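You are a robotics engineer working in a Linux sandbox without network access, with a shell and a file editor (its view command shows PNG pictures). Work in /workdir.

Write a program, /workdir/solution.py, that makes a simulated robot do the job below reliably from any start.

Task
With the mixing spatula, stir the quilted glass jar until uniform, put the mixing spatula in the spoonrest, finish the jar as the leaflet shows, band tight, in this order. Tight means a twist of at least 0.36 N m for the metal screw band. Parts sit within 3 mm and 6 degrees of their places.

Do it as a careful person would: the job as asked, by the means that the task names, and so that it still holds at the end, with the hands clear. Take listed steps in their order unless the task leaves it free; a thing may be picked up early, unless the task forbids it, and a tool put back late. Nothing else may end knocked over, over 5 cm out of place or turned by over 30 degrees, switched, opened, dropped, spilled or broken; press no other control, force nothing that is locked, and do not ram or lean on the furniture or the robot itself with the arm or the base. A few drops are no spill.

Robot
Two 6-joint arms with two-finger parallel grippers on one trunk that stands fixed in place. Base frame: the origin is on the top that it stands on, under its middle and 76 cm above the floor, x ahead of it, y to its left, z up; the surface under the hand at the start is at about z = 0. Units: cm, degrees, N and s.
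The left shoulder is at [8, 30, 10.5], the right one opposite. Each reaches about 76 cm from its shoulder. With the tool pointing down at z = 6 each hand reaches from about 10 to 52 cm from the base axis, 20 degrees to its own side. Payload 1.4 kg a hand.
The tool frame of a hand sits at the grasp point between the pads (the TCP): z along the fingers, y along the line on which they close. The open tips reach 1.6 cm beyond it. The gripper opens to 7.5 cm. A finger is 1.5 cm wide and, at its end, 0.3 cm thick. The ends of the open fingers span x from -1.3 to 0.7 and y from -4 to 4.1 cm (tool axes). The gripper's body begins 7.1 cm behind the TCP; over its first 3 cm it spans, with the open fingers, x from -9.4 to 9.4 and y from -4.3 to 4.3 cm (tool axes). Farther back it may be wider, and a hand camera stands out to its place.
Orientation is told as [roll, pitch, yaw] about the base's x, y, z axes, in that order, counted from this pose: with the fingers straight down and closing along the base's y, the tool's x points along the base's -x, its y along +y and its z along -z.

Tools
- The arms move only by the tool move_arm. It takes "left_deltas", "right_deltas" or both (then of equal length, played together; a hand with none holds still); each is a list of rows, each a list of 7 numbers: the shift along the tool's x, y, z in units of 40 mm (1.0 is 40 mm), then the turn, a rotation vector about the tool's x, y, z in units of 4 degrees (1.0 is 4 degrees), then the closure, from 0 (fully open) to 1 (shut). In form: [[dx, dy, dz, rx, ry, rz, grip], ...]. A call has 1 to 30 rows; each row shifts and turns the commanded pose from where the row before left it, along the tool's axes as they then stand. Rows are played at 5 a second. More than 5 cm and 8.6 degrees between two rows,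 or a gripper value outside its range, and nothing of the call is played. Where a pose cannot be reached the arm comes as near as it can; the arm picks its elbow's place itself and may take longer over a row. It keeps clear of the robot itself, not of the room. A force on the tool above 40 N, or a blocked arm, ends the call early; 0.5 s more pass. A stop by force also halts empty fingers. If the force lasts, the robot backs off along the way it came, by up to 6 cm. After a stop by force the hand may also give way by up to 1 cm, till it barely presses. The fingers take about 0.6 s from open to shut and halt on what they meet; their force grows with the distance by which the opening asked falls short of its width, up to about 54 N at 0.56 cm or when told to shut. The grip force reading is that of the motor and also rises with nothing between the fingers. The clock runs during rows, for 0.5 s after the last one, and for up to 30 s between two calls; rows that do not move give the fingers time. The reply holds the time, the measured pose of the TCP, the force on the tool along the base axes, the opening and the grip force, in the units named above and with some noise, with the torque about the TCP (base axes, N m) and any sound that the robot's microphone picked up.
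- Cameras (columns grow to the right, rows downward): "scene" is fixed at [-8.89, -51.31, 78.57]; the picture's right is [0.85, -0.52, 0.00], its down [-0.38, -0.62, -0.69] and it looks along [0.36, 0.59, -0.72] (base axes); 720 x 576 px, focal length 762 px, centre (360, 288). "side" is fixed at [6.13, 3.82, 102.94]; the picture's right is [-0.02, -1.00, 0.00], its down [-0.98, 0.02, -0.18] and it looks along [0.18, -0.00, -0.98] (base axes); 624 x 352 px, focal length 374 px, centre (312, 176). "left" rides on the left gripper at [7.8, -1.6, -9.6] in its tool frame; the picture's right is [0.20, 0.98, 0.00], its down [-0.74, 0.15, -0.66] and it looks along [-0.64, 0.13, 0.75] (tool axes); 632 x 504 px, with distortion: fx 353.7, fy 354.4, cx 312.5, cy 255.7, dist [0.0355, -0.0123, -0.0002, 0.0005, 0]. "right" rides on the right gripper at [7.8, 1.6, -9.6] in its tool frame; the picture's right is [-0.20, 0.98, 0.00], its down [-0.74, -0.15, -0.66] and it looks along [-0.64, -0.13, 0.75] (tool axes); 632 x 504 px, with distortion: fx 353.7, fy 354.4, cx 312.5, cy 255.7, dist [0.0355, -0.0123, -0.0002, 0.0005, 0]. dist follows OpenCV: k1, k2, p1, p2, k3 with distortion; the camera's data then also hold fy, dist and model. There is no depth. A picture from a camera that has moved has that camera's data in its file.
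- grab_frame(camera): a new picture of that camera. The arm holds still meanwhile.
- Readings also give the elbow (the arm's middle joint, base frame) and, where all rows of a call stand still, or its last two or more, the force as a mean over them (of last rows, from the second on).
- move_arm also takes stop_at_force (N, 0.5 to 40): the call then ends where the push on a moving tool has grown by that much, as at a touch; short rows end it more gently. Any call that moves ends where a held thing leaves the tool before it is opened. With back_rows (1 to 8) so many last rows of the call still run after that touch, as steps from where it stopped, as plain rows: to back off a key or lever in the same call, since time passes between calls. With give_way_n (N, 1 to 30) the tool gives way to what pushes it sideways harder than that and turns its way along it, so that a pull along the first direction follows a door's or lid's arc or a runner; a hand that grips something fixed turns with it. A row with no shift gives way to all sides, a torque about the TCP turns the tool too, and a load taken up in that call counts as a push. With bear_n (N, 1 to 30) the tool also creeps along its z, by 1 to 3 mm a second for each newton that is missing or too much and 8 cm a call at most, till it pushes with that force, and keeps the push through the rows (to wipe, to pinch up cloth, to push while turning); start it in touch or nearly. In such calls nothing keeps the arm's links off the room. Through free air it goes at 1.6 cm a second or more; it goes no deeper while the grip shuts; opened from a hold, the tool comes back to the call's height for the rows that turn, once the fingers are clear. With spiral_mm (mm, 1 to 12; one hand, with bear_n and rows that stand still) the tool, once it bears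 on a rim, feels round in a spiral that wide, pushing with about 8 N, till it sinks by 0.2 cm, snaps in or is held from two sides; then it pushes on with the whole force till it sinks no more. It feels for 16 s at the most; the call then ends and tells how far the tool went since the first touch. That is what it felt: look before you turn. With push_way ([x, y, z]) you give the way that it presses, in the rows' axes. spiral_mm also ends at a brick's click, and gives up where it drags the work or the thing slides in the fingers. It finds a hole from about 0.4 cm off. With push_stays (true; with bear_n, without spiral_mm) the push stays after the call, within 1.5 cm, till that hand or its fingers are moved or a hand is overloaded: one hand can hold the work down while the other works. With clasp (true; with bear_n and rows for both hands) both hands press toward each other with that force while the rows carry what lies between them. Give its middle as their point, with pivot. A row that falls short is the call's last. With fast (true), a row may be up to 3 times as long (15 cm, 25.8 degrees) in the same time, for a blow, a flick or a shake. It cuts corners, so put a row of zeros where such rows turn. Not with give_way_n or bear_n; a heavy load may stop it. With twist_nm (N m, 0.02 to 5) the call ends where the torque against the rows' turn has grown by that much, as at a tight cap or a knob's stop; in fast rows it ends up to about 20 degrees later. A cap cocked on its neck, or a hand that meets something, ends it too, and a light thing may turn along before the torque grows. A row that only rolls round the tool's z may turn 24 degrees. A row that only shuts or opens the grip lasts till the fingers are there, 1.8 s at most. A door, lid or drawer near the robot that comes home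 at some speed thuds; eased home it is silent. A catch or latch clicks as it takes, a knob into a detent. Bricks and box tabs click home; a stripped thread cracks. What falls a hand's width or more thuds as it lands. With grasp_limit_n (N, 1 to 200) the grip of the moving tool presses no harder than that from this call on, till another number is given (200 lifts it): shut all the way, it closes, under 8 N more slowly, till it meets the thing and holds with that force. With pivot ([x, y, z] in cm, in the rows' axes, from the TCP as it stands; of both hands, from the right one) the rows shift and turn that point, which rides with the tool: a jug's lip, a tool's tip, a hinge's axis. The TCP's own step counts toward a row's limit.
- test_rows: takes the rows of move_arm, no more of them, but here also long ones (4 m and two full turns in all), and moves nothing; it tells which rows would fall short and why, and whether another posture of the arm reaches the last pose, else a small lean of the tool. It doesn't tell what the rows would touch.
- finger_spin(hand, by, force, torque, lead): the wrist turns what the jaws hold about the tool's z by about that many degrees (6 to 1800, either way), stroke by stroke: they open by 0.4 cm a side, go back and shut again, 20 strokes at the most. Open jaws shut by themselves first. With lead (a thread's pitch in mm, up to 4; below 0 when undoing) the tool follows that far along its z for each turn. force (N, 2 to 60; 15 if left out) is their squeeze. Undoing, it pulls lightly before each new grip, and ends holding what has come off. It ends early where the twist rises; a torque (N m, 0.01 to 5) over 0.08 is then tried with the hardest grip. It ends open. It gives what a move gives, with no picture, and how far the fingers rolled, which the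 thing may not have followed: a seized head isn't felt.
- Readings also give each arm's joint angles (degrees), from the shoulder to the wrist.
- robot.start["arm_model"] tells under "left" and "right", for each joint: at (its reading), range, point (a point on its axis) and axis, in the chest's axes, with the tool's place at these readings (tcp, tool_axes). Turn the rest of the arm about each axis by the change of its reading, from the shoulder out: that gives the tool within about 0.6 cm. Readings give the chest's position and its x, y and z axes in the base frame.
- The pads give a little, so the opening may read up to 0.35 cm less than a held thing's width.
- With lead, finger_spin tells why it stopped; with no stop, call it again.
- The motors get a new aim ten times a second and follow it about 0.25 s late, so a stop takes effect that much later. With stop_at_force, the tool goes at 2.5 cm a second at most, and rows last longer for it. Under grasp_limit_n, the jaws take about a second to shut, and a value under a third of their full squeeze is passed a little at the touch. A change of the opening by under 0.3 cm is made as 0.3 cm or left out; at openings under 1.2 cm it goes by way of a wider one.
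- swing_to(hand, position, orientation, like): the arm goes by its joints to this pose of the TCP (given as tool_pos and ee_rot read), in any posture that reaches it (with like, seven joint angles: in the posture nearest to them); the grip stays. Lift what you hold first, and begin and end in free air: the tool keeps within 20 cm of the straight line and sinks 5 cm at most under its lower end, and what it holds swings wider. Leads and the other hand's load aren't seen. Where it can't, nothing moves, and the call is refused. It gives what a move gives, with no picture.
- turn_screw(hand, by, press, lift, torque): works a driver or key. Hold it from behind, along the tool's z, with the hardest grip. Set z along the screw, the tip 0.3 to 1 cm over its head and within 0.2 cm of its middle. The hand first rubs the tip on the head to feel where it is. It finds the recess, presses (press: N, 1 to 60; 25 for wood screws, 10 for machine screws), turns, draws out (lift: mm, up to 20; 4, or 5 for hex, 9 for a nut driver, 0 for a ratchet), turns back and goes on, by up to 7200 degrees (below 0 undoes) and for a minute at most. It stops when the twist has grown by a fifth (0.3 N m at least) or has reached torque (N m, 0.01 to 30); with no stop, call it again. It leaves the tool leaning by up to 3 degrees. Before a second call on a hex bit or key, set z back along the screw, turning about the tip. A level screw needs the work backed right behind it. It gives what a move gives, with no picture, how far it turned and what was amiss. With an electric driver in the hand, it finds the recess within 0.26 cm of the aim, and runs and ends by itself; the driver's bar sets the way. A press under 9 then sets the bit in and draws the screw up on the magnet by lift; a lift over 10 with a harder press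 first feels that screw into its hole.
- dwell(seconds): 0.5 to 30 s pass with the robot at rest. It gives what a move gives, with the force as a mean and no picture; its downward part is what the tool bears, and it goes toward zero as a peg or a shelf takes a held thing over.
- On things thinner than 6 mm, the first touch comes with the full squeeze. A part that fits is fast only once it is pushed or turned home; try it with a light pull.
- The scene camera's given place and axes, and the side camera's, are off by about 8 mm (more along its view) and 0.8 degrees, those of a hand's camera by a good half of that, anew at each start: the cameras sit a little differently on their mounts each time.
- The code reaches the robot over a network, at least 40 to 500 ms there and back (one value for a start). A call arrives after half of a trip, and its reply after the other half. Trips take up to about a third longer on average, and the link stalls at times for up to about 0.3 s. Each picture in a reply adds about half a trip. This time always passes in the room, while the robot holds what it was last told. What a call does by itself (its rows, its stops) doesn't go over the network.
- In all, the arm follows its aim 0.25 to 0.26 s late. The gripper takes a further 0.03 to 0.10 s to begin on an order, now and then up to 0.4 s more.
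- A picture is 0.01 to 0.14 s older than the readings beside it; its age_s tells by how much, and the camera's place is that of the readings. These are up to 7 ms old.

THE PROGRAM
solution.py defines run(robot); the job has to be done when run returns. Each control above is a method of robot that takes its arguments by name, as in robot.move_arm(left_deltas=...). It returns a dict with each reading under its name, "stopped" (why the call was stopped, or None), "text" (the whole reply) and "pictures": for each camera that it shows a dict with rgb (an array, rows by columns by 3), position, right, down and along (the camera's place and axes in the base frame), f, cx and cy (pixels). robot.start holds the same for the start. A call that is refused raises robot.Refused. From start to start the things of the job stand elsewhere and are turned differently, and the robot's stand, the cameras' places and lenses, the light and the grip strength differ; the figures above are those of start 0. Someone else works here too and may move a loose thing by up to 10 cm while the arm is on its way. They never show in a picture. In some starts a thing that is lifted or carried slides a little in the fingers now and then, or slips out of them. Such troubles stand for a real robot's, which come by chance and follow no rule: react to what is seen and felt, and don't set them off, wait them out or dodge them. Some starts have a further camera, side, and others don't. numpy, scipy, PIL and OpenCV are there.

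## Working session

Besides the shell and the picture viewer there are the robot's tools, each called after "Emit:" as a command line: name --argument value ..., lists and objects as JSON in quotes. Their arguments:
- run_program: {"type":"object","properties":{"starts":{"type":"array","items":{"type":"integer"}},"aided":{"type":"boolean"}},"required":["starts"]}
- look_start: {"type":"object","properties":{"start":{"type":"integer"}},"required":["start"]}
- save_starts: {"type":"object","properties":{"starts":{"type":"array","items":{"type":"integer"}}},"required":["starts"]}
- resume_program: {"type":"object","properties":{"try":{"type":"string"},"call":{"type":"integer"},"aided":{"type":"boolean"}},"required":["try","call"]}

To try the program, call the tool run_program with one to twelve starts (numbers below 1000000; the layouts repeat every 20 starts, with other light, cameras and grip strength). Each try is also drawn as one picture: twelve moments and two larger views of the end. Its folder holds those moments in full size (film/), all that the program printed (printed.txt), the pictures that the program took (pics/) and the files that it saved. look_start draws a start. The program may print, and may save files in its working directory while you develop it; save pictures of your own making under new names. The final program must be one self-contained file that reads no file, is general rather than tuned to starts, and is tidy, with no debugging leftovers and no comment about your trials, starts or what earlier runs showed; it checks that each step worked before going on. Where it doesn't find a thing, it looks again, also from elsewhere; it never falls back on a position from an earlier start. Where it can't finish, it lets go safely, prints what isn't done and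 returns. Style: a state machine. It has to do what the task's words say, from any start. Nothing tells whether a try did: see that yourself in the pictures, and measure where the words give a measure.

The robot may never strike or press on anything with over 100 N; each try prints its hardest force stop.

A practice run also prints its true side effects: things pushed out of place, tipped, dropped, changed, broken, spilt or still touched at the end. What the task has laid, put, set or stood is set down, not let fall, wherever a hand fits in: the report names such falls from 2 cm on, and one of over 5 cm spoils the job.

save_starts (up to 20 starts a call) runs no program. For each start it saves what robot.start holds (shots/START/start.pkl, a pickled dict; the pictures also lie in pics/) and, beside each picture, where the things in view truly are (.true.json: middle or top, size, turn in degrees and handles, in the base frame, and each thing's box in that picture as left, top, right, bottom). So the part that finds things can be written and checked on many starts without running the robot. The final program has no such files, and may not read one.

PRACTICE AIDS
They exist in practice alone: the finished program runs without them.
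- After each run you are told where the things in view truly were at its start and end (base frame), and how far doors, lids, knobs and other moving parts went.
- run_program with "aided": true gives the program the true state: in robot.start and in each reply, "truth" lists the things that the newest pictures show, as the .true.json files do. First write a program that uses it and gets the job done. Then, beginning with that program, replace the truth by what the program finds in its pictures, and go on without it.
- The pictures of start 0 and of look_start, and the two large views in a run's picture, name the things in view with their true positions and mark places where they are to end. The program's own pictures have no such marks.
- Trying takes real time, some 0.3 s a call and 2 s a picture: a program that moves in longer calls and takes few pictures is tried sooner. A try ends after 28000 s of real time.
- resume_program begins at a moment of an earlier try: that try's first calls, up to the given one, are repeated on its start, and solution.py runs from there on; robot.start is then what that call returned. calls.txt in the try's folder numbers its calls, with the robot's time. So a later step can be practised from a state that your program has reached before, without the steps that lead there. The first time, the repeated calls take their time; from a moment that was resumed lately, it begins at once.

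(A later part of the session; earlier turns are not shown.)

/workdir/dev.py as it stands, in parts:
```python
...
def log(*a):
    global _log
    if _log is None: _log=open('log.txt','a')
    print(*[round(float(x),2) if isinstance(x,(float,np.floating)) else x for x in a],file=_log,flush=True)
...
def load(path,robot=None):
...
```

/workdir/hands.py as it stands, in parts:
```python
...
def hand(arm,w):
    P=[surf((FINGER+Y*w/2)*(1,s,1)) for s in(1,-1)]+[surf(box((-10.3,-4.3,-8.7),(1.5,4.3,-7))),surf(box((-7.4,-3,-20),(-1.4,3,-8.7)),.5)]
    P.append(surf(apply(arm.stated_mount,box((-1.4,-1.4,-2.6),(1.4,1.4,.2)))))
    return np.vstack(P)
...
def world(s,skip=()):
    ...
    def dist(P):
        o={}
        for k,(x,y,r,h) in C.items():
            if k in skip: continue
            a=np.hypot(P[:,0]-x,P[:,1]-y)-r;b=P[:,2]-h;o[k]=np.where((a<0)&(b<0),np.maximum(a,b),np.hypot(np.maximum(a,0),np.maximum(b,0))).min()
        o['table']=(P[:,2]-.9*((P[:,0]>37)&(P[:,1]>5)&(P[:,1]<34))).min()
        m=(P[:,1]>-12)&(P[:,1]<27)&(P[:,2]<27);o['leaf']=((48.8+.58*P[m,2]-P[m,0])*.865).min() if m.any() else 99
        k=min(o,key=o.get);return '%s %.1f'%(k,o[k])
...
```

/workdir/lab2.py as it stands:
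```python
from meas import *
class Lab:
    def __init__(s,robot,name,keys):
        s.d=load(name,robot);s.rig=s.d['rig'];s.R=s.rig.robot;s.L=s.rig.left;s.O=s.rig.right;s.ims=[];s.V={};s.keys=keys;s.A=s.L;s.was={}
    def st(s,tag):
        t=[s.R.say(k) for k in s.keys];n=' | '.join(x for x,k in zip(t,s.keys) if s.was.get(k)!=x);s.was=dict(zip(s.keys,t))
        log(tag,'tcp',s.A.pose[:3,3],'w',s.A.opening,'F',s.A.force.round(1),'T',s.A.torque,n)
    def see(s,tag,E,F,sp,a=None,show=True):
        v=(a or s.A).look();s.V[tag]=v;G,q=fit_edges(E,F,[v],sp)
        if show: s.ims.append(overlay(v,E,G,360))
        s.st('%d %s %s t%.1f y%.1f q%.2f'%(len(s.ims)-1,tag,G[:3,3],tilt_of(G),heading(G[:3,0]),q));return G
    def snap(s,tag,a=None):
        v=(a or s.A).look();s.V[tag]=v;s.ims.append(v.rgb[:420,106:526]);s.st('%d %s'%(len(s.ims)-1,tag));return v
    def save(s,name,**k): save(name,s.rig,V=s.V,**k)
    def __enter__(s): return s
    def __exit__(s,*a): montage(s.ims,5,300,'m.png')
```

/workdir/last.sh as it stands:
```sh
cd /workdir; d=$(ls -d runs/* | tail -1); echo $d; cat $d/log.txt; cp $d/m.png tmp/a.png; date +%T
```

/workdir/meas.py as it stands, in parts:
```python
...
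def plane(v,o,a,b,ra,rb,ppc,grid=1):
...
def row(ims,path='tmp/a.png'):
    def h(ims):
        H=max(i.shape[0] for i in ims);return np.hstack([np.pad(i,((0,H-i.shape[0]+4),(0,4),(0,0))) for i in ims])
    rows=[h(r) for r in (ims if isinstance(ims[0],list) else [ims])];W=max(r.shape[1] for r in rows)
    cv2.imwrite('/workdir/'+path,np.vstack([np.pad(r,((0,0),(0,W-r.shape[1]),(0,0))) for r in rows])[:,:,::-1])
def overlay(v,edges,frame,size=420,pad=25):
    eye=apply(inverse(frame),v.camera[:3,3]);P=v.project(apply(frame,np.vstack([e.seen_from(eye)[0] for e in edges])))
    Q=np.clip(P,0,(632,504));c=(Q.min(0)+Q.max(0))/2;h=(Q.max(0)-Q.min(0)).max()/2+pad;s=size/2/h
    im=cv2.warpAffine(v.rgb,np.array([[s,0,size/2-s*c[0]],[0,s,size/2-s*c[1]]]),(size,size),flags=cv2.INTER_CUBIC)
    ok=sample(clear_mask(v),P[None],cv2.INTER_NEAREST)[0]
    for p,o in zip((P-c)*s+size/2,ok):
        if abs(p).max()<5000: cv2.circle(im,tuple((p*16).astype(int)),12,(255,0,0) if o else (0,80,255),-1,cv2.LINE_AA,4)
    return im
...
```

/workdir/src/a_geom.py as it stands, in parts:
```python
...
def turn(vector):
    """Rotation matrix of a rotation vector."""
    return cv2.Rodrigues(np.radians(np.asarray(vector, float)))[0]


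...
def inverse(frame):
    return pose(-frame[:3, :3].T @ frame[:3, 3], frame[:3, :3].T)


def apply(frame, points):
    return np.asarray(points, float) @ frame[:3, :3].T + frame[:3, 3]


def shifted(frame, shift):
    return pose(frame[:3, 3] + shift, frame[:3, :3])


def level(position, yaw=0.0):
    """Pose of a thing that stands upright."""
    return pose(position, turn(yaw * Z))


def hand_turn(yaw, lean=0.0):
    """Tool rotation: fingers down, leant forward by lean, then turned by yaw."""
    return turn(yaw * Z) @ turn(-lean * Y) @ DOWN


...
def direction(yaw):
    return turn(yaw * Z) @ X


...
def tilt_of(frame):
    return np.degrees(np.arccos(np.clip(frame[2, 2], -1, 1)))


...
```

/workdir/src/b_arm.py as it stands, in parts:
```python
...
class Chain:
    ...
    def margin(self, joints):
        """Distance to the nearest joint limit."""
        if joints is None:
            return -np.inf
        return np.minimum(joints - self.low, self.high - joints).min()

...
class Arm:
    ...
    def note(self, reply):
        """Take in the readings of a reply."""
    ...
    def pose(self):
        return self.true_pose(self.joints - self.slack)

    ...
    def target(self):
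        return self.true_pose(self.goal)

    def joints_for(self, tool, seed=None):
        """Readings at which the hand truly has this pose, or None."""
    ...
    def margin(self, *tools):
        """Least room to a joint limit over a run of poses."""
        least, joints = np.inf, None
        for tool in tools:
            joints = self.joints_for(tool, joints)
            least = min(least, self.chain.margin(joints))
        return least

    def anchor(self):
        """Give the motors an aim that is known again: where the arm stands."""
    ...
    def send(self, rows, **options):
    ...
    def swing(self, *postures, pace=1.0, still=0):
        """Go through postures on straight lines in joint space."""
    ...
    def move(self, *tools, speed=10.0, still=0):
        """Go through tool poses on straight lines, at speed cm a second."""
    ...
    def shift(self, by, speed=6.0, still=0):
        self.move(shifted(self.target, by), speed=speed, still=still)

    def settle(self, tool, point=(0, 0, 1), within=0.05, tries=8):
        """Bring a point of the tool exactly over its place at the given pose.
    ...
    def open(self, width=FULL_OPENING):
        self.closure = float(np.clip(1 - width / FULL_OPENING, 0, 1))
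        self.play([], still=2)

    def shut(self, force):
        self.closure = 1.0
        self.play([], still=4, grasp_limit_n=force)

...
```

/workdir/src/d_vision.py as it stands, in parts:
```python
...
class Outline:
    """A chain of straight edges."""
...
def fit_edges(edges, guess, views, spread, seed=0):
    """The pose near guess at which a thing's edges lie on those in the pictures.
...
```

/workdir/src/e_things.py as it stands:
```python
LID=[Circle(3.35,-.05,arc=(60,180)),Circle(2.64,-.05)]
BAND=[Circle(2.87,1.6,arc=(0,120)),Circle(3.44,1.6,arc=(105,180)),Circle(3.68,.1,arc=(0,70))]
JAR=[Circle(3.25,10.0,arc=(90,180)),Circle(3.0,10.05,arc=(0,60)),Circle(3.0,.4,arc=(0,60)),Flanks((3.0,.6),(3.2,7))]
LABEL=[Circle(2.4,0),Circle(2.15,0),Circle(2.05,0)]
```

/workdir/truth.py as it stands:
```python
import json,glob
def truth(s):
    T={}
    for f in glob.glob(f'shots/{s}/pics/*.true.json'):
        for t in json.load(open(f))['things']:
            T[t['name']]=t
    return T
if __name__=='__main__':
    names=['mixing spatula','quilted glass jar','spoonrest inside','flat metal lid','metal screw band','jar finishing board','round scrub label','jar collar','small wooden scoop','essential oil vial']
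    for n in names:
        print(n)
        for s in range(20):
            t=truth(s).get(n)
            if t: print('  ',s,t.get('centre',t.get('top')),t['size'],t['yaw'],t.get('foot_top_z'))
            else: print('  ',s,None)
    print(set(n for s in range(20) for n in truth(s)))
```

View /workdir/tmp/a.png

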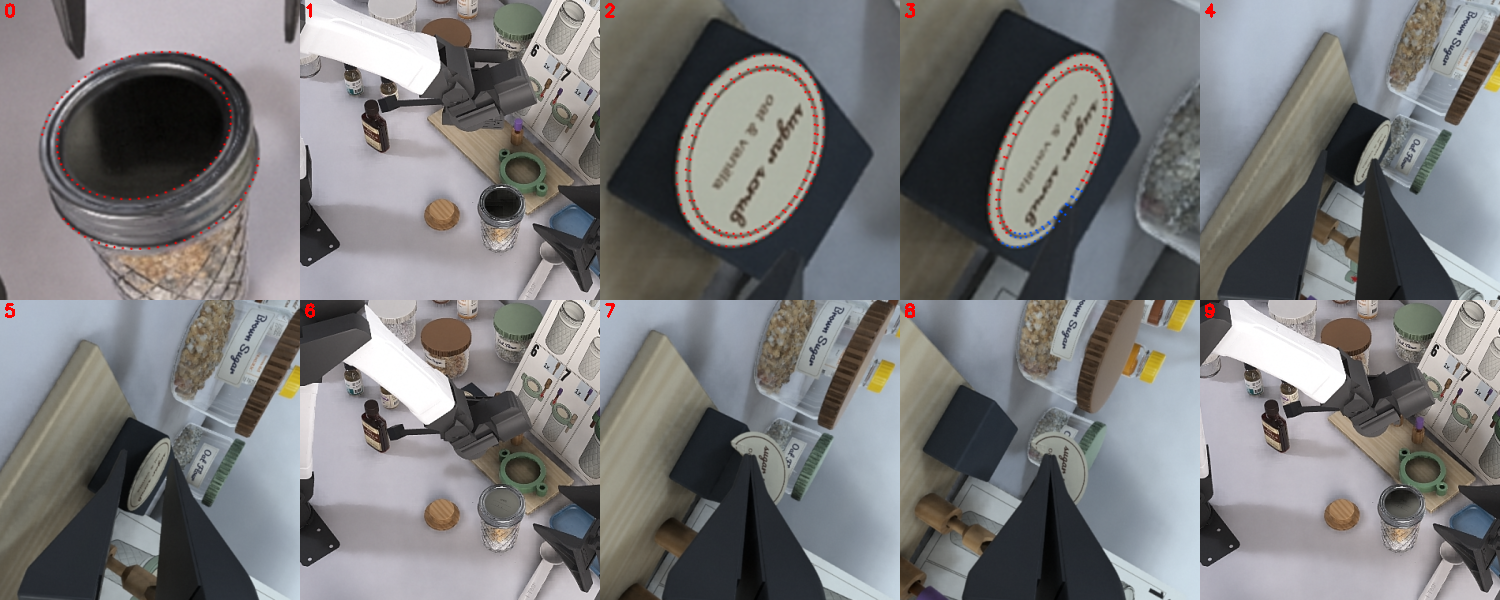

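```bash
cd /workdir && cp solution.py tmp/label1.py && cat > t.py <<'EOF'
from meas import *
d=load('031_start8/labelheld');V=d['V'];L=d['rig'].left
v=V['up'];g=v.tool@pose((0,0,2.6),turn(-90*X))
best=max([fit_edges(LABEL,g@pose((0,0,0),turn(a*Y)),[v],[.4,.4,.2,10,10,0]) for a in(-50,-30,0,30,50)],key=lambda x:x[1]);H=inverse(v.tool)@best[0];print(best[1],H,tilt_of(best[0]),best[0][:3,3])
row([cv2.resize(V[k].rgb[150:330,230:410],None,fx=2.6,fy=2.6,interpolation=cv2.INTER_CUBIC) for k in('in','up')]+[overlay(v,LABEL,best[0],468)])
EOF
python t.py; grep -n "" runs/031_start8/calls.txt | tail -12 | cut -c1-200
```

```text
0.5351237941067339 [[ 0.58 -0.16  0.8  -0.45]
 [-0.81 -0.13  0.57  1.02]
 [ 0.01 -0.98 -0.2   2.78]
 [ 0.    0.    0.    1.  ]] 53.076472689005186 [42.36 31.96  9.42]
193:193 346.2 s move_arm
194:194 346.6 s grab_frame
195:195 348.9 s move_arm
196:196 349.2 s grab_frame
197:197 351.4 s move_arm
198:198 351.8 s grab_frame
199:199 352.3 s grab_frame
200:200 354.7 s move_arm
201:201 355.0 s grab_frame
202:202 356.9 s move_arm
203:203 357.2 s grab_frame
204:204 357.7 s grab_frame
```

View /workdir/tmp/a.png

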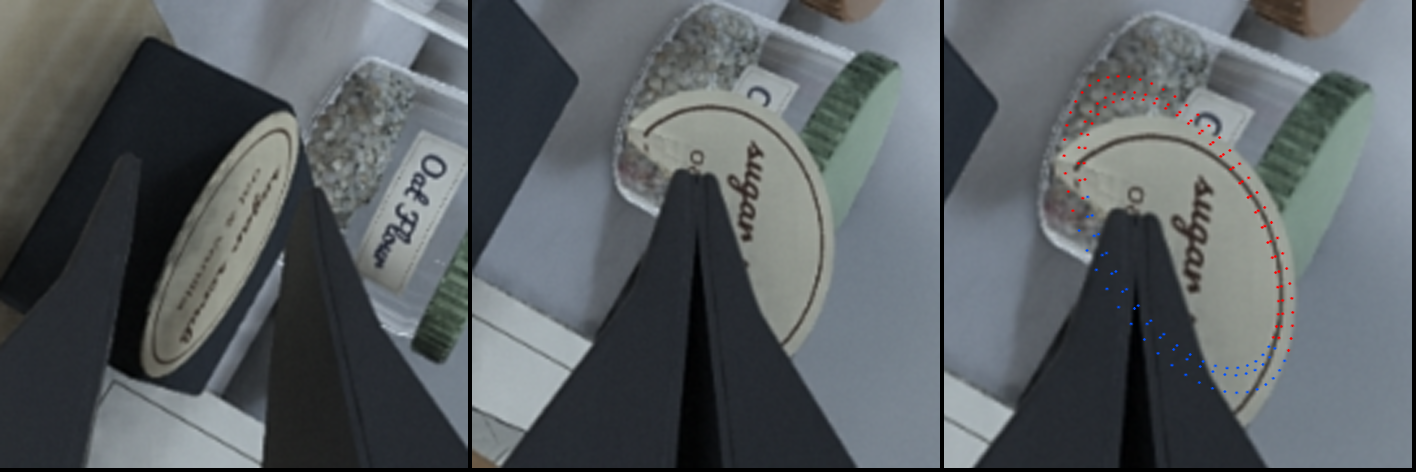

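```bash
cd /workdir
cat > t.py <<'EOF'
from hands import *
rig=load('028_start8/third')['rig'];L,R=rig.left,rig.right
H=np.vstack([hand(L,2),np.linspace((-2,0,-14),(7,-1.6,-11),20)]);g,dist=world(8,('label',))
for roll in(90,-90):
  for pitch in(30,38,45,52,60):
    o=[]
    for yaw in(-20,-10,0,10,20,30,40):
        rot=turn(pitch*Y)@hand_turn(yaw,90)@turn(roll*Z);tip=g('label')+[-1.3,0,0]
        T=pose(tip,rot)@pose((0,0,-1.5));T2=shifted(T,-1.2*X);seed=np.array([0,0,130,-20,90,roll*1.])
        q=L.joints_for(T,seed);o.append('%d: m%d %s/%s'%(yaw,max(-99,min(L.chain.margin(q),L.chain.margin(L.joints_for(T2,seed)))),dist(apply(T,H)),dist(apply(T2,H))))
    print(roll,pitch,' | '.join(o))
EOF
python t.py
```

```text
90 30 -20: m8 lav -1.5/van -1.9 | -10: m6 lav -1.4/lav -0.6 | 0: m8 lav 0.4/van -0.3 | 10: m11 van -0.2/van -0.8 | 20: m17 van -1.8/van -2.0 | 30: m24 van -1.4/van -1.3 | 40: m25 table -0.9/table -0.9
90 38 -20: m16 lav -1.5/lav -1.1 | -10: m14 lav -1.1/lav -0.5 | 0: m15 lav 0.7/van 1.1 | 10: m18 van 0.3/van -0.3 | 20: m23 van -0.3/van -0.8 | 30: m30 van -0.2/van -0.5 | 40: m29 table -0.6/table -0.6
90 45 -20: m21 lav -1.2/lav -1.1 | -10: m22 lav -0.6/lav -0.3 | 0: m23 lav 1.1/lav 1.7 | 10: m25 van 1.8/van 0.9 | 20: m30 van 1.3/van 0.5 | 30: m36 van 1.4/van 0.7 | 40: m33 table -0.2/table -0.2
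90 52 -20: m21 lav -0.7/lav -1.0 | -10: m28 lav 0.4/lav 0.4 | 0: m30 lav 1.8/table 2.1 | 10: m32 table 2.1/table 2.1 | 20: m36 table 2.1/van 2.1 | 30: m42 table 2.1/table 2.1 | 40: m36 table 0.2/table 0.4
90 60 -20: m21 lav 0.1/lav -0.2 | -10: m28 lav 1.5/lav 1.5 | 0: m34 table 2.2/table 2.2 | 10: m40 table 2.3/table 2.3 | 20: m44 table 2.2/table 2.2 | 30: m48 table 2.2/table 2.2 | 40: m40 vial 0.4/table 1.0
-90 30 -20: m19 lav -1.6/lav -1.7 | -10: m13 lav -1.6/van -1.8 | 0: m9 van -1.4/van -1.9 | 10: m7 van -1.5/van -1.9 | 20: m7 van -0.6/van -1.1 | 30: m10 van -1.2/van -2.1 | 40: m9 van -0.1/van -0.9
-90 38 -20: m26 lav -1.6/lav -1.6 | -10: m20 lav -1.6/lav -1.6 | 0: m16 lav -1.1/lav -0.5 | 10: m14 van 0.0/van -0.6 | 20: m15 van 0.2/van -0.4 | 30: m17 van -0.6/van -1.5 | 40: m7 van 0.2/van -0.6
-90 45 -20: m32 lav -1.6/lav -1.7 | -10: m27 lav -1.6/lav -1.5 | 0: m23 lav -0.8/lav -0.3 | 10: m22 lav 1.0/van 0.8 | 20: m22 van 1.3/van 0.1 | 30: m17 van 0.3/van -0.4 | 40: m6 van 0.8/van -0.1
-90 52 -20: m38 lav -1.6/lav -1.6 | -10: m34 lav -1.5/lav -1.2 | 0: m31 lav -0.3/lav 0.1 | 10: m29 lav 1.4/van 1.7 | 20: m25 table 1.8/van 1.0 | 30: m17 table 1.8/van 1.0 | 40: m6 table 1.7/van 1.3
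-90 60 -20: m46 lav -0.9/lav -1.6 | -10: m42 lav -0.7/lav -0.8 | 0: m37 lav 0.9/lav 0.9 | 10: m31 table 2.1/table 2.1 | 20: m25 table 2.0/table 2.0 | 30: m17 table 1.9/table 1.9 | 40: m7 table 1.8/table 1.8
```

```bash
cd /workdir && cat > solution.py <<'EOF'
import sys; sys.path.insert(0,'/workdir')
from lab2 import *
def run(robot):
    with Lab(robot,'031_start8/prelabel',('label','board')) as b:
        L,R=b.L,b.O;band=b.d['band'];lab=level(b.d['lab'][:3,3],2)
        def snap(t): v=b.snap(t);b.ims[-1]=cv2.resize(v.rgb[130:330,220:420],None,fx=2,fy=2,interpolation=cv2.INTER_CUBIC)
        def P(w,x=-.55,z=.45,pitch=50): return lab@pose((x,0,z),turn(pitch*Y)@hand_turn(5,90)@turn(90*Z))@pose((0,-w/2,-1.55))
        L.shift(8*Z);q=L.joints_for(P(3,z=9),np.array([0,0,130,-20,90,90.]));L.swing(q);L.open(3);L.move(P(3,x=-2,z=4),still=1)
        lab=b.see('label',LABEL,lab,[.4,.4,.3,0,0,0])
        b.save('prelabel',band=band,lab=lab)
        L.move(P(3,z=2),P(3),speed=3,still=1);snap('in')
        for ws in((2.6,2.2,1.8,1.4),(1,),(.6,),(0,0)):
            rows=[]
            for w in ws:
                L.closure=1-w/7.5;g=L.joints_for(P(w),L.goal);rows.append(L.row(g,np.clip(L.lead+5*(g-L.goal),-FRICTION,FRICTION)))
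            L.send(rows,grasp_limit_n=15);snap('w%g'%w)
        for z in(1,1.6,2.4,3.4,5):
            L.move(P(0,x=-.55+z/4,z=z),speed=2,still=1);snap('z%g'%z)
        b.save('labelheld',band=band,lab=lab)
EOF
python dry.py
```

```text
saved prelabel call 199
saved labelheld call 219
dry ok 24 s
```

Emit:
resume_program --try "031_start8" --call 194 --aided true

```text
start 8: the program ran to its end; ended at 377 s after 25 calls; force stops 0; side effects: jar label is still touched; picture: runs/032_start8/film.png
truly, at the start (base frame, cm): mixing spatula middle [24.7, -13.4, 0.3], turned -8.0 degrees; quilted glass jar middle [31.1, 5.1, 5.1], turned -90.0 degrees; spoonrest inside top [42.0, -7.5, 0.4], turned -90.0 degrees; flat metal lid middle [26.0, 14.8, 2.1], turned -86.0 degrees; round scrub label middle [42.6, 30.9, 3.9], turned -88.0 degrees; jar collar middle [41.9, 12.6, 1.7], turned -88.0 degrees; small wooden scoop middle [46.0, 24.6, 4.5], turned -88.0 degrees; essential oil vial middle [46.1, 19.1, 3.6], turned -88.0 degrees; metal screw band middle [28.5, 24.9, 0.8], turned -60.0 degrees; jar finishing board middle [42.5, 20.0, 2.0], turned -88.0 degrees; lid middle [33.5, 41.5, 7.5], turned -80.0 degrees; vanilla cap middle [26.0, 34.5, 9.8], turned -78.0 degrees; medium measuring spoon middle [30.9, -25.0, 0.6], turned 7.0 degrees; small measuring spoon middle [29.1, -29.9, 0.5], turned -2.0 degrees; lavender oil bottle middle [33.5, 41.5, 4.0], turned -80.0 degrees; vanilla extract bottle middle [26.0, 34.5, 5.1], turned -78.0 degrees
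truly, at the end (base frame, cm): mixing spatula middle [24.7, -13.4, 0.3], turned -8.0 degrees; quilted glass jar middle [30.7, 5.5, 5.1], turned -157.0 degrees; spoonrest inside top [42.0, -7.5, 0.4], turned -90.0 degrees; flat metal lid middle [30.7, 5.4, 10.2], turned -156.0 degrees; round scrub label middle [42.8, 31.4, 7.0], turned -88.0 degrees; jar collar middle [44.9, 12.9, 2.8], turned -88.0 degrees; small wooden scoop middle [46.3, 25.1, 5.6], turned -88.0 degrees; essential oil vial middle [46.1, 19.6, 4.6], turned -88.0 degrees; metal screw band middle [30.7, 5.5, 9.7], turned -64.0 degrees; jar finishing board middle [42.0, 20.5, 4.6], turned -88.0 degrees; lid middle [33.5, 41.5, 7.5], turned -80.0 degrees; large measuring spoon middle [31.5, -4.2, 0.9], turned 20.0 degrees; lavender oil bottle middle [33.5, 41.5, 4.0], turned -80.0 degrees; brown sugar tub lid middle [48.5, 43.5, 7.2], turned -76.0 degrees; vanilla cap middle [26.0, 34.5, 9.8], turned -78.0 degrees; brown sugar tub middle [48.5, 43.5, 3.8], turned -76.0 degrees
saved prelabel call 199
saved labelheld call 219
```

```bash
cd /workdir && bash last.sh
```

```text
runs/032_start8
0 label [42.35 30.7   3.71] t0.0 y2.0 q0.88 tcp [38.16 30.18  7.77] w 2.99 F [ 0.2  0.  -0.2] T [-0.03 -0.02 -0.03] label [42.6, 30.9, 3.9] y-88.0 t0 | board [42.5, 20.0, 2.0] y-88.0 t0
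saved prelabel call 199
1 in tcp [39.62 30.47  4.27] w 2.99 F [ 0.3 -0.6  0.9] T [-0.02  0.03 -0.01] 
2 w1.4 tcp [40.18 30.38  4.55] w 1.55 F [-1.  -0.8  0.2] T [0.03 0.02 0.04] 
3 w1 tcp [40.22 30.4   4.64] w 1.24 F [-0.7 -0.1 -0.4] T [ 0.03 -0.02 -0.01] label [42.7, 31.0, 4.1] y-89.0 t0 | board [42.6, 20.1, 2.0] y-89.0 t0
4 w0.6 tcp [40.65 30.43  4.98] w 0.52 F [-0.2 -0.1  0.3] T [ 0.   -0.03  0.02] label [42.9, 31.0, 4.2] y-89.0 t0 | board [42.7, 20.1, 2.0] y-89.0 t0
5 w0 tcp [40.7  30.46  5.1 ] w 0.04 F [-0.5  1.3  0.1] T [ 0.14 -0.02 -0.05] label [42.8, 31.0, 4.3] y-89.0 t0
6 z1 tcp [40.51 30.54  5.19] w 0.04 F [-0.7 -0.1 -1.9] T [ 0.08 -0.03  0.  ] label [42.6, 31.1, 4.3] y-88.0 t0 | board [42.5, 20.2, 2.0] y-88.0 t0
7 z1.6 tcp [40.25 30.67  5.29] w 0.04 F [ 0.1 -0.6 -2.3] T [0.07 0.02 0.03] label [42.3, 31.2, 4.4] y-88.0 t0 | board [42.2, 20.3, 2.0] y-88.0 t0
8 z2.4 tcp [40.36 30.69  5.93] w 0.04 F [-0.5 -0.1 -3. ] T [ 0.15 -0.02 -0.01] label [42.4, 31.2, 5.0] y-88.0 t5 | board [42.2, 20.4, 2.5] y-88.0 t5
9 z3.4 tcp [40.53 30.69  6.82] w 0.04 F [-0.9  0.1 -3.6] T [0.17 0.04 0.01] label [42.5, 31.3, 5.9] y-88.0 t12 | board [42.1, 20.4, 3.3] y-88.0 t12
10 z5 tcp [40.89 30.75  8.34] w 0.04 F [-0.6 -0.4 -4.4] T [0.26 0.02 0.01] label [42.8, 31.4, 7.0] y-88.0 t23 | board [42.0, 20.5, 4.6] y-88.0 t23
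saved labelheld call 219
20:10:42
```

View /workdir/tmp/a.png

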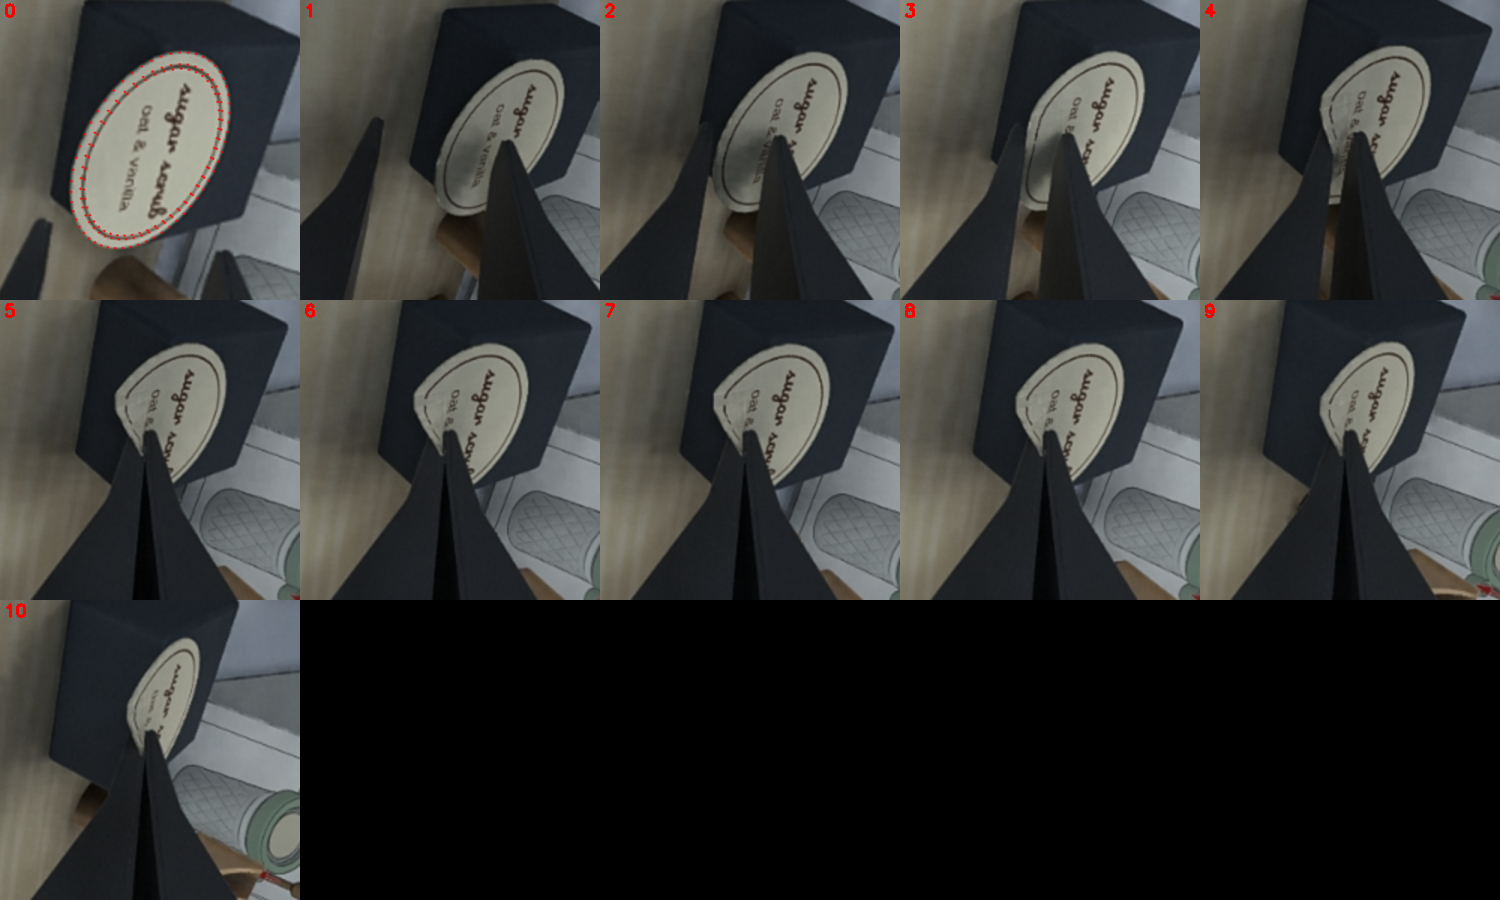

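```bash
cd /workdir && cp solution.py tmp/label2.py
cat > solution.py <<'EOF'
import sys; sys.path.insert(0,'/workdir')
from lab2 import *
def run(robot):
    with Lab(robot,'032_start8/prelabel',('label','board')) as b:
        L,R=b.L,b.O;band=b.d['band'];lab=b.d['lab']
        def snap(t): v=b.snap(t);b.ims[-1]=cv2.resize(v.rgb[130:330,220:420],None,fx=2,fy=2,interpolation=cv2.INTER_CUBIC)
        def P(w,x=-.55,z=.3,pitch=50,roll=0,yaw=0): return lab@pose((x,0,z),turn(yaw*Z)@turn(roll*X)@turn(pitch*Y)@hand_turn(5,90)@turn(90*Z))@pose((0,-w/2,-1.55))
        L.move(P(3,z=2),P(3),speed=3,still=1)
        rows=[]
        for w in (2.6,2.2,1.8,1.4,1,.6,0,0,0):
            L.closure=1-w/7.5;g=L.joints_for(P(w),L.goal);rows.append(L.row(g,np.clip(L.lead+5*(g-L.goal),-FRICTION,FRICTION)))
        L.send(rows,grasp_limit_n=54);snap('shut')
        b.save('pinched',band=band,lab=lab)
        for k in(dict(z=1.0),dict(z=.5,roll=-8),dict(z=.5,roll=-16),dict(z=.5,roll=-24),dict(z=.5,roll=10),dict(z=.5,yaw=12),dict(z=.6,pitch=75),dict(z=.8,x=0,pitch=100),dict(z=1.6,x=.6,pitch=105)):
            L.move(P(0,**k),speed=2,still=1);snap(str(k))
EOF
python dry.py
```

```text
saved pinched call 202Traceback (most recent call last):
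  File "/workdir/dry.py", line 28, in <module>
    f=Fake();runpy.run_path('/workdir/solution.py')['run'](f);print('dry ok',round(f.t),'s')
             ~~~~~~~~~~~~~~~~~~~~~~~~~~~~~~~~~~~~~~~~~~~~~^^^
  File "/workdir/solution.py", line 15, in run
    L.move(P(0,**k),speed=2,still=1);snap(str(k))
    ~~~~~~^^^^^^^^^^^^^^^^^^^^^^^^^^
  File "/workdir/src/b_arm.py", line 250, in move
    self.follow(path, still)
    ~~~~~~~~~~~^^^^^^^^^^^^^
  File "/workdir/src/b_arm.py", line 238, in follow
    raise StepFailed(f"the {self.side} hand cannot reach {tool[:3, 3].round(1)}")
core.StepFailed: the left hand cannot reach [43.4 30.6  6.8]
```

Emit:
resume_program --try "032_start8" --call 199 --aided true

```text
start 8: the program crashed; ended at 383 s after 19 calls; force stops 0; side effects: jar label is still touched; picture: runs/033_start8/film.png
truly, at the start (base frame, cm): mixing spatula middle [24.7, -13.4, 0.3], turned -8.0 degrees; quilted glass jar middle [31.1, 5.1, 5.1], turned -90.0 degrees; spoonrest inside top [42.0, -7.5, 0.4], turned -90.0 degrees; flat metal lid middle [26.0, 14.8, 2.1], turned -86.0 degrees; round scrub label middle [42.6, 30.9, 3.9], turned -88.0 degrees; jar collar middle [41.9, 12.6, 1.7], turned -88.0 degrees; small wooden scoop middle [46.0, 24.6, 4.5], turned -88.0 degrees; essential oil vial middle [46.1, 19.1, 3.6], turned -88.0 degrees; metal screw band middle [28.5, 24.9, 0.8], turned -60.0 degrees; jar finishing board middle [42.5, 20.0, 2.0], turned -88.0 degrees; lid middle [33.5, 41.5, 7.5], turned -80.0 degrees; vanilla cap middle [26.0, 34.5, 9.8], turned -78.0 degrees; medium measuring spoon middle [30.9, -25.0, 0.6], turned 7.0 degrees; small measuring spoon middle [29.1, -29.9, 0.5], turned -2.0 degrees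; lavender oil bottle middle [33.5, 41.5, 4.0], turned -80.0 degrees; vanilla extract bottle middle [26.0, 34.5, 5.1], turned -78.0 degrees
truly, at the end (base frame, cm): mixing spatula middle [24.7, -13.4, 0.3], turned -8.0 degrees; quilted glass jar middle [30.7, 5.5, 5.1], turned -157.0 degrees; spoonrest inside top [42.0, -7.5, 0.4], turned -90.0 degrees; flat metal lid middle [30.7, 5.4, 10.2], turned -156.0 degrees; round scrub label middle [43.3, 31.1, 4.4], turned -85.0 degrees; jar collar middle [42.0, 12.7, 1.7], turned -90.0 degrees; small wooden scoop middle [46.4, 24.6, 4.5], turned -90.0 degrees; essential oil vial middle [46.4, 19.1, 3.6], turned -90.0 degrees; metal screw band middle [30.7, 5.5, 9.7], turned -64.0 degrees; jar finishing board middle [42.8, 20.1, 2.0], turned -90.0 degrees; large measuring spoon middle [31.5, -4.2, 0.9], turned 20.0 degrees; brown sugar tub lid middle [48.5, 43.5, 7.2], turned -76.0 degrees; brown sugar tub middle [48.5, 43.5, 3.8], turned -76.0 degrees; lid middle [33.5, 41.5, 7.5], turned -80.0 degrees; lavender oil bottle middle [33.5, 41.5, 4.0], turned -80.0 degrees; spoonrest middle [42.0, -7.5, 0.6], turned -90.0 degrees
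saved pinched call 202
Traceback (most recent call last):
  File "solution.py", line 15, in run
    L.move(P(0,**k),speed=2,still=1);snap(str(k))
    ~~~~~~^^^^^^^^^^^^^^^^^^^^^^^^^^
  File "/workdir/src/b_arm.py", line 250, in move
    self.follow(path, still)
    ~~~~~~~~~~~^^^^^^^^^^^^^
  File "/workdir/src/b_arm.py", line 238, in follow
    raise StepFailed(f"the {self.side} hand cannot reach {tool[:3, 3].round(1)}")
core.StepFailed: the left hand cannot reach [43.4 30.6  6.8]
```

```bash
cd /workdir && bash last.sh
```

```text
runs/033_start8
0 shut tcp [40.77 30.48  5.12] w 0.05 F [-2.  -0.1  0.4] T [ 0.01 -0.01 -0.01] label [43.0, 31.1, 4.3] y-88.0 t9 | board [42.7, 20.1, 2.0] y-89.0 t0
saved pinched call 202
1 {'z': 1.0} tcp [40.73 30.47  5.79] w 0.05 F [-0.2  0.3 -0.9] T [ 0.03 -0.04 -0.03] label [42.9, 31.1, 4.8] y-89.0 t12
2 {'z': 0.5, 'roll': -8} tcp [40.84 30.68  5.46] w 0.05 F [ 0.8 -0.7 -0.1] T [ 0.05  0.02 -0.03] label [43.1, 31.1, 4.8] y-89.0 t12
3 {'z': 0.5, 'roll': -16} tcp [40.88 30.92  5.47] w 0.05 F [ 1.3 -0.3 -0.2] T [ 0.02  0.   -0.03] label [43.1, 31.1, 4.8] y-89.0 t18
4 {'z': 0.5, 'roll': -24} tcp [40.89 31.03  5.47] w 0.05 F [0.  0.1 1.9] T [0.03 0.05 0.04] label [43.2, 31.1, 4.8] y-90.0 t26
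5 {'z': 0.5, 'roll': 10} tcp [40.87 30.21  5.35] w 0.05 F [-1.9  0.5  0.8] T [ 0.   -0.02 -0.04] label [43.1, 31.1, 4.5] y-89.0 t17
6 {'z': 0.5, 'yaw': 12} tcp [40.82 30.28  5.2 ] w 0.13 F [-1.2 -1.1  1.8] T [ 0.14  0.03 -0.18] label [43.0, 31.1, 4.3] y-84.0 t0
7 {'z': 0.6, 'pitch': 75} tcp [41.48 30.44  5.61] w 0.07 F [-1.7  0.3 -0.5] T [-0.02 -0.03  0.17] label [43.0, 31.1, 4.4] y-84.0 t0
8 {'z': 0.8, 'x': 0, 'pitch': 100} tcp [42.58 30.55  5.77] w 0.05 F [-2.6  1.  -1.8] T [-0.02 -0.05  0.14] label [43.3, 31.1, 4.4] y-85.0 t0 | board [42.8, 20.1, 2.0] y-90.0 t0
20:19:44
```

View /workdir/tmp/a.png

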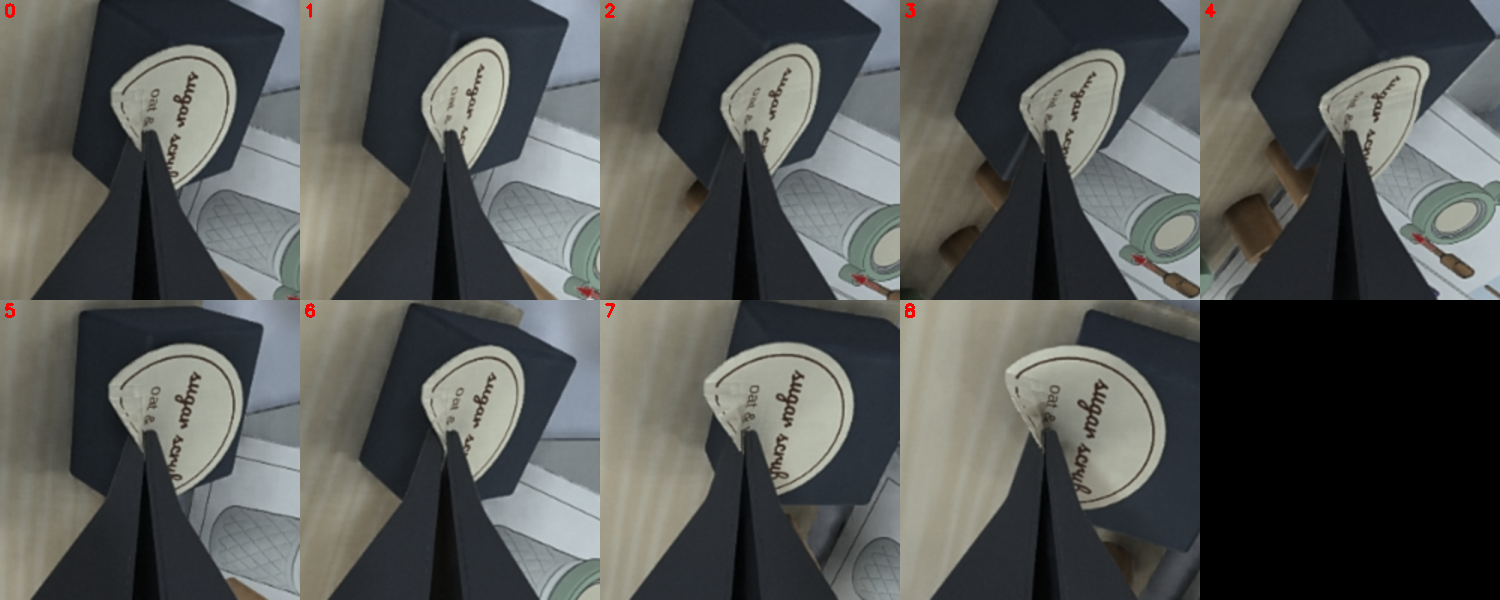

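```bash
cd /workdir
cat > solution.py <<'EOF'
import sys; sys.path.insert(0,'/workdir')
from lab2 import *
def run(robot):
    with Lab(robot,'032_start8/prelabel',('label','board')) as b:
        L,R=b.L,b.O;band=b.d['band'];lab=b.d['lab']
        def snap(t): v=b.snap(t);b.ims[-1]=cv2.resize(v.rgb[130:330,220:420],None,fx=2,fy=2,interpolation=cv2.INTER_CUBIC);log('   grip',b.R.last.get('left_grip_force'))
        def P(w,x=-.55,z=.45,pitch=50,roll=0,yaw=0): return lab@pose((x,0,z),turn(yaw*Z)@turn(roll*X)@turn(pitch*Y)@hand_turn(5,90)@turn(90*Z))@pose((0,-w/2,-1.55))
        if type(robot).__name__!='Fake':
            L.note(robot.start)
        L.closure=1.;L.anchor();L.move(P(0,z=1.3),speed=2,still=1);snap('lift15')
        L.shut(54);snap('54')
        for k in(dict(z=1.5),dict(z=1.3,roll=-8),dict(z=1.3,roll=-16),dict(z=1.3,roll=12),dict(z=1.3,x=-1.3),dict(z=1.3,pitch=25),dict(z=1.3,pitch=85)):
            L.move(P(0,**k),speed=2,still=1);snap(str(k))
EOF
python dry.py; sed -n 205,210p runs/032_start8/calls.txt
```

```text
dry ok 22 s
205 362.4 s grab_frame
206 364.1 s move_arm
207 364.5 s grab_frame
208 365.9 s move_arm
209 366.2 s grab_frame
210 367.8 s move_arm
```

Emit:
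resume_program --try "032_start8" --call 208 --aided true

```text
start 8: the program ran to its end; ended at 393 s after 19 calls; force stops 0; side effects: jar label is still touched; picture: runs/034_start8/film.png
truly, at the start (base frame, cm): mixing spatula middle [24.7, -13.4, 0.3], turned -8.0 degrees; quilted glass jar middle [31.1, 5.1, 5.1], turned -90.0 degrees; spoonrest inside top [42.0, -7.5, 0.4], turned -90.0 degrees; flat metal lid middle [26.0, 14.8, 2.1], turned -86.0 degrees; round scrub label middle [42.6, 30.9, 3.9], turned -88.0 degrees; jar collar middle [41.9, 12.6, 1.7], turned -88.0 degrees; small wooden scoop middle [46.0, 24.6, 4.5], turned -88.0 degrees; essential oil vial middle [46.1, 19.1, 3.6], turned -88.0 degrees; metal screw band middle [28.5, 24.9, 0.8], turned -60.0 degrees; jar finishing board middle [42.5, 20.0, 2.0], turned -88.0 degrees; lid middle [33.5, 41.5, 7.5], turned -80.0 degrees; vanilla cap middle [26.0, 34.5, 9.8], turned -78.0 degrees; medium measuring spoon middle [30.9, -25.0, 0.6], turned 7.0 degrees; small measuring spoon middle [29.1, -29.9, 0.5], turned -2.0 degrees; lavender oil bottle middle [33.5, 41.5, 4.0], turned -80.0 degrees; vanilla extract bottle middle [26.0, 34.5, 5.1], turned -78.0 degrees
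truly, at the end (base frame, cm): mixing spatula middle [24.7, -13.4, 0.3], turned -8.0 degrees; quilted glass jar middle [30.7, 5.5, 5.1], turned -157.0 degrees; spoonrest inside top [42.0, -7.5, 0.4], turned -90.0 degrees; flat metal lid middle [30.7, 5.4, 10.2], turned -156.0 degrees; round scrub label middle [42.6, 31.2, 5.2], turned -87.0 degrees; jar collar middle [42.0, 13.1, 1.7], turned -86.0 degrees; small wooden scoop middle [45.8, 25.2, 4.5], turned -86.0 degrees; essential oil vial middle [46.1, 19.6, 3.6], turned -84.0 degrees; metal screw band middle [30.7, 5.5, 9.7], turned -64.0 degrees; jar finishing board middle [42.4, 20.5, 2.0], turned -87.0 degrees; lid middle [33.5, 41.5, 7.5], turned -80.0 degrees; large measuring spoon middle [31.5, -4.2, 0.9], turned 20.0 degrees; lavender oil bottle middle [33.5, 41.5, 4.0], turned -80.0 degrees; brown sugar tub lid middle [48.5, 43.5, 7.2], turned -76.0 degrees; brown sugar tub middle [48.5, 43.5, 3.8], turned -76.0 degrees; vanilla extract bottle middle [26.0, 34.5, 5.1], turned -78.0 degrees
```

```bash
cd /workdir && bash last.sh | grep -v grip
```

```text
runs/034_start8
0 lift15 tcp [40.1  30.58  5.26] w 0.04 F [-0.1  0.1 -3.9] T [ 0.04  0.05 -0.04] label [42.2, 31.2, 4.3] y-88.0 t0 | board [42.2, 20.3, 2.0] y-88.0 t0
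1 54 tcp [40.1  30.58  5.26] w 0.04 F [ 0.4  0.  -2.8] T [ 0.08  0.02 -0.04] label [42.2, 31.2, 4.4] y-88.0 t0
2 {'z': 1.5} tcp [39.96 30.63  5.31] w 0.04 F [-0.2 -0.4 -3.1] T [ 0.1   0.   -0.04] label [42.0, 31.2, 4.4] y-88.0 t0 | board [42.1, 20.3, 2.0] y-88.0 t0
3 {'z': 1.3, 'roll': -8} tcp [40.39 30.83  5.6 ] w 0.04 F [0.6 0.2 0.4] T [0.06 0.03 0.01] label [42.5, 31.3, 5.0] y-86.0 t8 | board [42.4, 20.5, 2.0] y-87.0 t0
4 {'z': 1.3, 'roll': -16} tcp [40.79 30.94  6.2 ] w 0.04 F [ 0.6 -0.2 -0.3] T [-0.01  0.    0.  ] label [43.0, 31.1, 5.5] y-86.0 t15
5 {'z': 1.3, 'roll': 12} tcp [40.88 30.18  6.04] w 0.04 F [-0.4  1.1 -0.3] T [ 0.01 -0.03 -0.01] label [43.0, 31.1, 5.2] y-86.0 t14
6 {'z': 1.3, 'x': -1.3} tcp [40.02 30.5   6.14] w 0.04 F [ 0.3 -0.8 -0.4] T [ 0.04 -0.02 -0.01] label [42.1, 31.1, 5.4] y-87.0 t8
7 {'z': 1.3, 'pitch': 25} tcp [40.31 30.51  5.48] w 0.04 F [0. 0. 0.] T [ 0.01  0.05 -0.03] label [42.9, 31.2, 5.2] y-86.0 t13
8 {'z': 1.3, 'pitch': 85} tcp [41.52 30.58  6.45] w 0.04 F [-1.4  0.2 -0.3] T [ 0.03 -0.02  0.06] label [42.6, 31.2, 5.2] y-87.0 t27
20:28:31
```

```bash
cd /workdir
cat >> src/e_things.py <<'EOF'
LABEL_FRONT=[Outline([r*direction(a) for a in range(-100,101,10)]) for r in(2.4,2.15,2.05)]
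EOF
cat > solution.py <<'EOF'
import sys; sys.path.insert(0,'/workdir')
from lab2 import *
def run(robot):
    with Lab(robot,'032_start8/prelabel',('label','board','band')) as b:
        L,R=b.L,b.O;band=b.d['band'];lab=b.d['lab']
        def obs(t): v=b.snap(t,R);b.ims[-1]=plane(v,top[:3,3],-Y,X,(-4.5,4.5),(-4.5,4.5),40,0)
        def P(F,w,x=-.55,z=.35,pitch=50,roll=0): return F@pose((x,0,z),turn(roll*X)@turn(pitch*Y)@hand_turn(5,90)@turn(90*Z))@pose((0,-w/2,-1.55))
        L.move(P(lab,3,z=2),P(lab,3),speed=3,still=1)
        rows=[]
        for w in (2.6,2.2,1.8,1.4,1,.6,0,0,0):
            L.closure=1-w/7.5;g=L.joints_for(P(lab,w),L.goal);rows.append(L.row(g,np.clip(L.lead+5*(g-L.goal),-FRICTION,FRICTION)))
        L.send(rows,grasp_limit_n=54);b.snap('shut')
        L.move(*[P(lab,0,z=z,roll=r) for z,r in((1.3,0),(1.4,-12),(1.5,12),(1.8,0))],speed=4,still=2);b.snap('rocked')
        L.shift(7*Z,still=1)
        F=b.see('held',LABEL_FRONT,shifted(lab,8.4*Z),[.3,.3,.3,3,10,0]);hold=inverse(L.pose)@F
        top=level(band[:3,3]+1.35*Z,0)
        L.move(shifted(level(top[:3,3],0)@inverse(hold),[3,12,2]),shifted(top@inverse(hold),2*Z),shifted(top@inverse(hold),.7*Z),still=1)
        b.save('labelover',band=band,hold=hold)
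        F=b.see('ownlab',LABEL_FRONT,L.pose@hold,[.2,.2,.2,2,5,0]);B=b.see('ownband',BAND,band,[.3,.3,.2,0,0,0]);hold=inverse(L.pose)@F
        F2=b.see('obslab',LABEL_FRONT,F,[.3,.3,.2,0,0,0],R);B2=b.see('obsband',BAND,band,[.2,.2,.1,0,0,0],R)
        t2=level(B[:3,3]+1.35*Z);T=t2@inverse(hold);L.move(shifted(T,.6*Z),speed=2);L.settle(shifted(T,.6*Z),hold[:3,3]);L.dip(.7,hold[:3,3]);obs('down')
        L.open(1.0);obs('open');L.move(L.target@pose((0,0,-3)),speed=3);obs('away')
        def W(x,z): return t2@pose((x,0,z),hand_turn(0,20)@turn(90*Z))@pose((0,0,-1.55))
        L.open(0);L.move(W(.8,2.5),W(.8,.3),speed=5);L.dip(.7,(0,0,1.55));obs('press')
        L.shift(-1.5*X,speed=2);obs('wipe');L.shift(-1.3*X,speed=2);obs('wipe');L.shift(2.5*Z-2*X);obs('done');b.snap('own')
        b.save('labelon',band=band)
EOF
python dry.py
```

```text
saved labelover call 207
saved labelon call 229
dry ok 34 s
```

Emit:
resume_program --try "032_start8" --call 199 --aided true

```text
start 8: the program ran to its end; ended at 400 s after 30 calls; force stops 0; side effects: jar label is still touched; picture: runs/035_start8/film.png
truly, at the start (base frame, cm): mixing spatula middle [24.7, -13.4, 0.3], turned -8.0 degrees; quilted glass jar middle [31.1, 5.1, 5.1], turned -90.0 degrees; spoonrest inside top [42.0, -7.5, 0.4], turned -90.0 degrees; flat metal lid middle [26.0, 14.8, 2.1], turned -86.0 degrees; round scrub label middle [42.6, 30.9, 3.9], turned -88.0 degrees; jar collar middle [41.9, 12.6, 1.7], turned -88.0 degrees; small wooden scoop middle [46.0, 24.6, 4.5], turned -88.0 degrees; essential oil vial middle [46.1, 19.1, 3.6], turned -88.0 degrees; metal screw band middle [28.5, 24.9, 0.8], turned -60.0 degrees; jar finishing board middle [42.5, 20.0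, 2.0], turned -88.0 degrees; lid middle [33.5, 41.5, 7.5], turned -80.0 degrees; vanilla cap middle [26.0, 34.5, 9.8], turned -78.0 degrees; medium measuring spoon middle [30.9, -25.0, 0.6], turned 7.0 degrees; small measuring spoon middle [29.1, -29.9, 0.5], turned -2.0 degrees; lavender oil bottle middle [33.5, 41.5, 4.0], turned -80.0 degrees; vanilla extract bottle middle [26.0, 34.5, 5.1], turned -78.0 degrees
truly, at the end (base frame, cm): mixing spatula middle [24.7, -13.4, 0.3], turned -8.0 degrees; quilted glass jar middle [28.1, 4.8, 6.1], turned -157.0 degrees; spoonrest inside top [42.0, -7.5, 0.4], turned -90.0 degrees; flat metal lid middle [28.1, 5.4, 11.2], turned -149.0 degrees; round scrub label middle [28.5, 5.3, 12.0], turned -93.0 degrees; jar collar middle [42.1, 12.7, 1.7], turned -89.0 degrees; small wooden scoop middle [46.3, 24.6, 4.5], turned -89.0 degrees; essential oil vial middle [46.4, 19.1, 3.6], turned -89.0 degrees; metal screw band middle [28.1, 5.3, 10.7], turned -64.0 degrees; large measuring spoon middle [31.5, -4.2, 0.9], turned 20.0 degrees; wooden lid rest middle [26.0, 14.8, 1.0], turned -86.0 degrees; spoonrest middle [42.0, -7.5, 0.6], turned -90.0 degrees; medium measuring spoon middle [30.9, -25.0, 0.6], turned 7.0 degrees; jar leaflet middle [59.5, 7.6, 13.3], turned -90.0 degrees; jar finishing board middle [42.8, 20.1, 2.0], turned -89.0 degrees; vanilla cap middle [26.0, 34.5, 9.8], turned -78.0 degrees
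saved labelover call 207
saved labelon call 229
```

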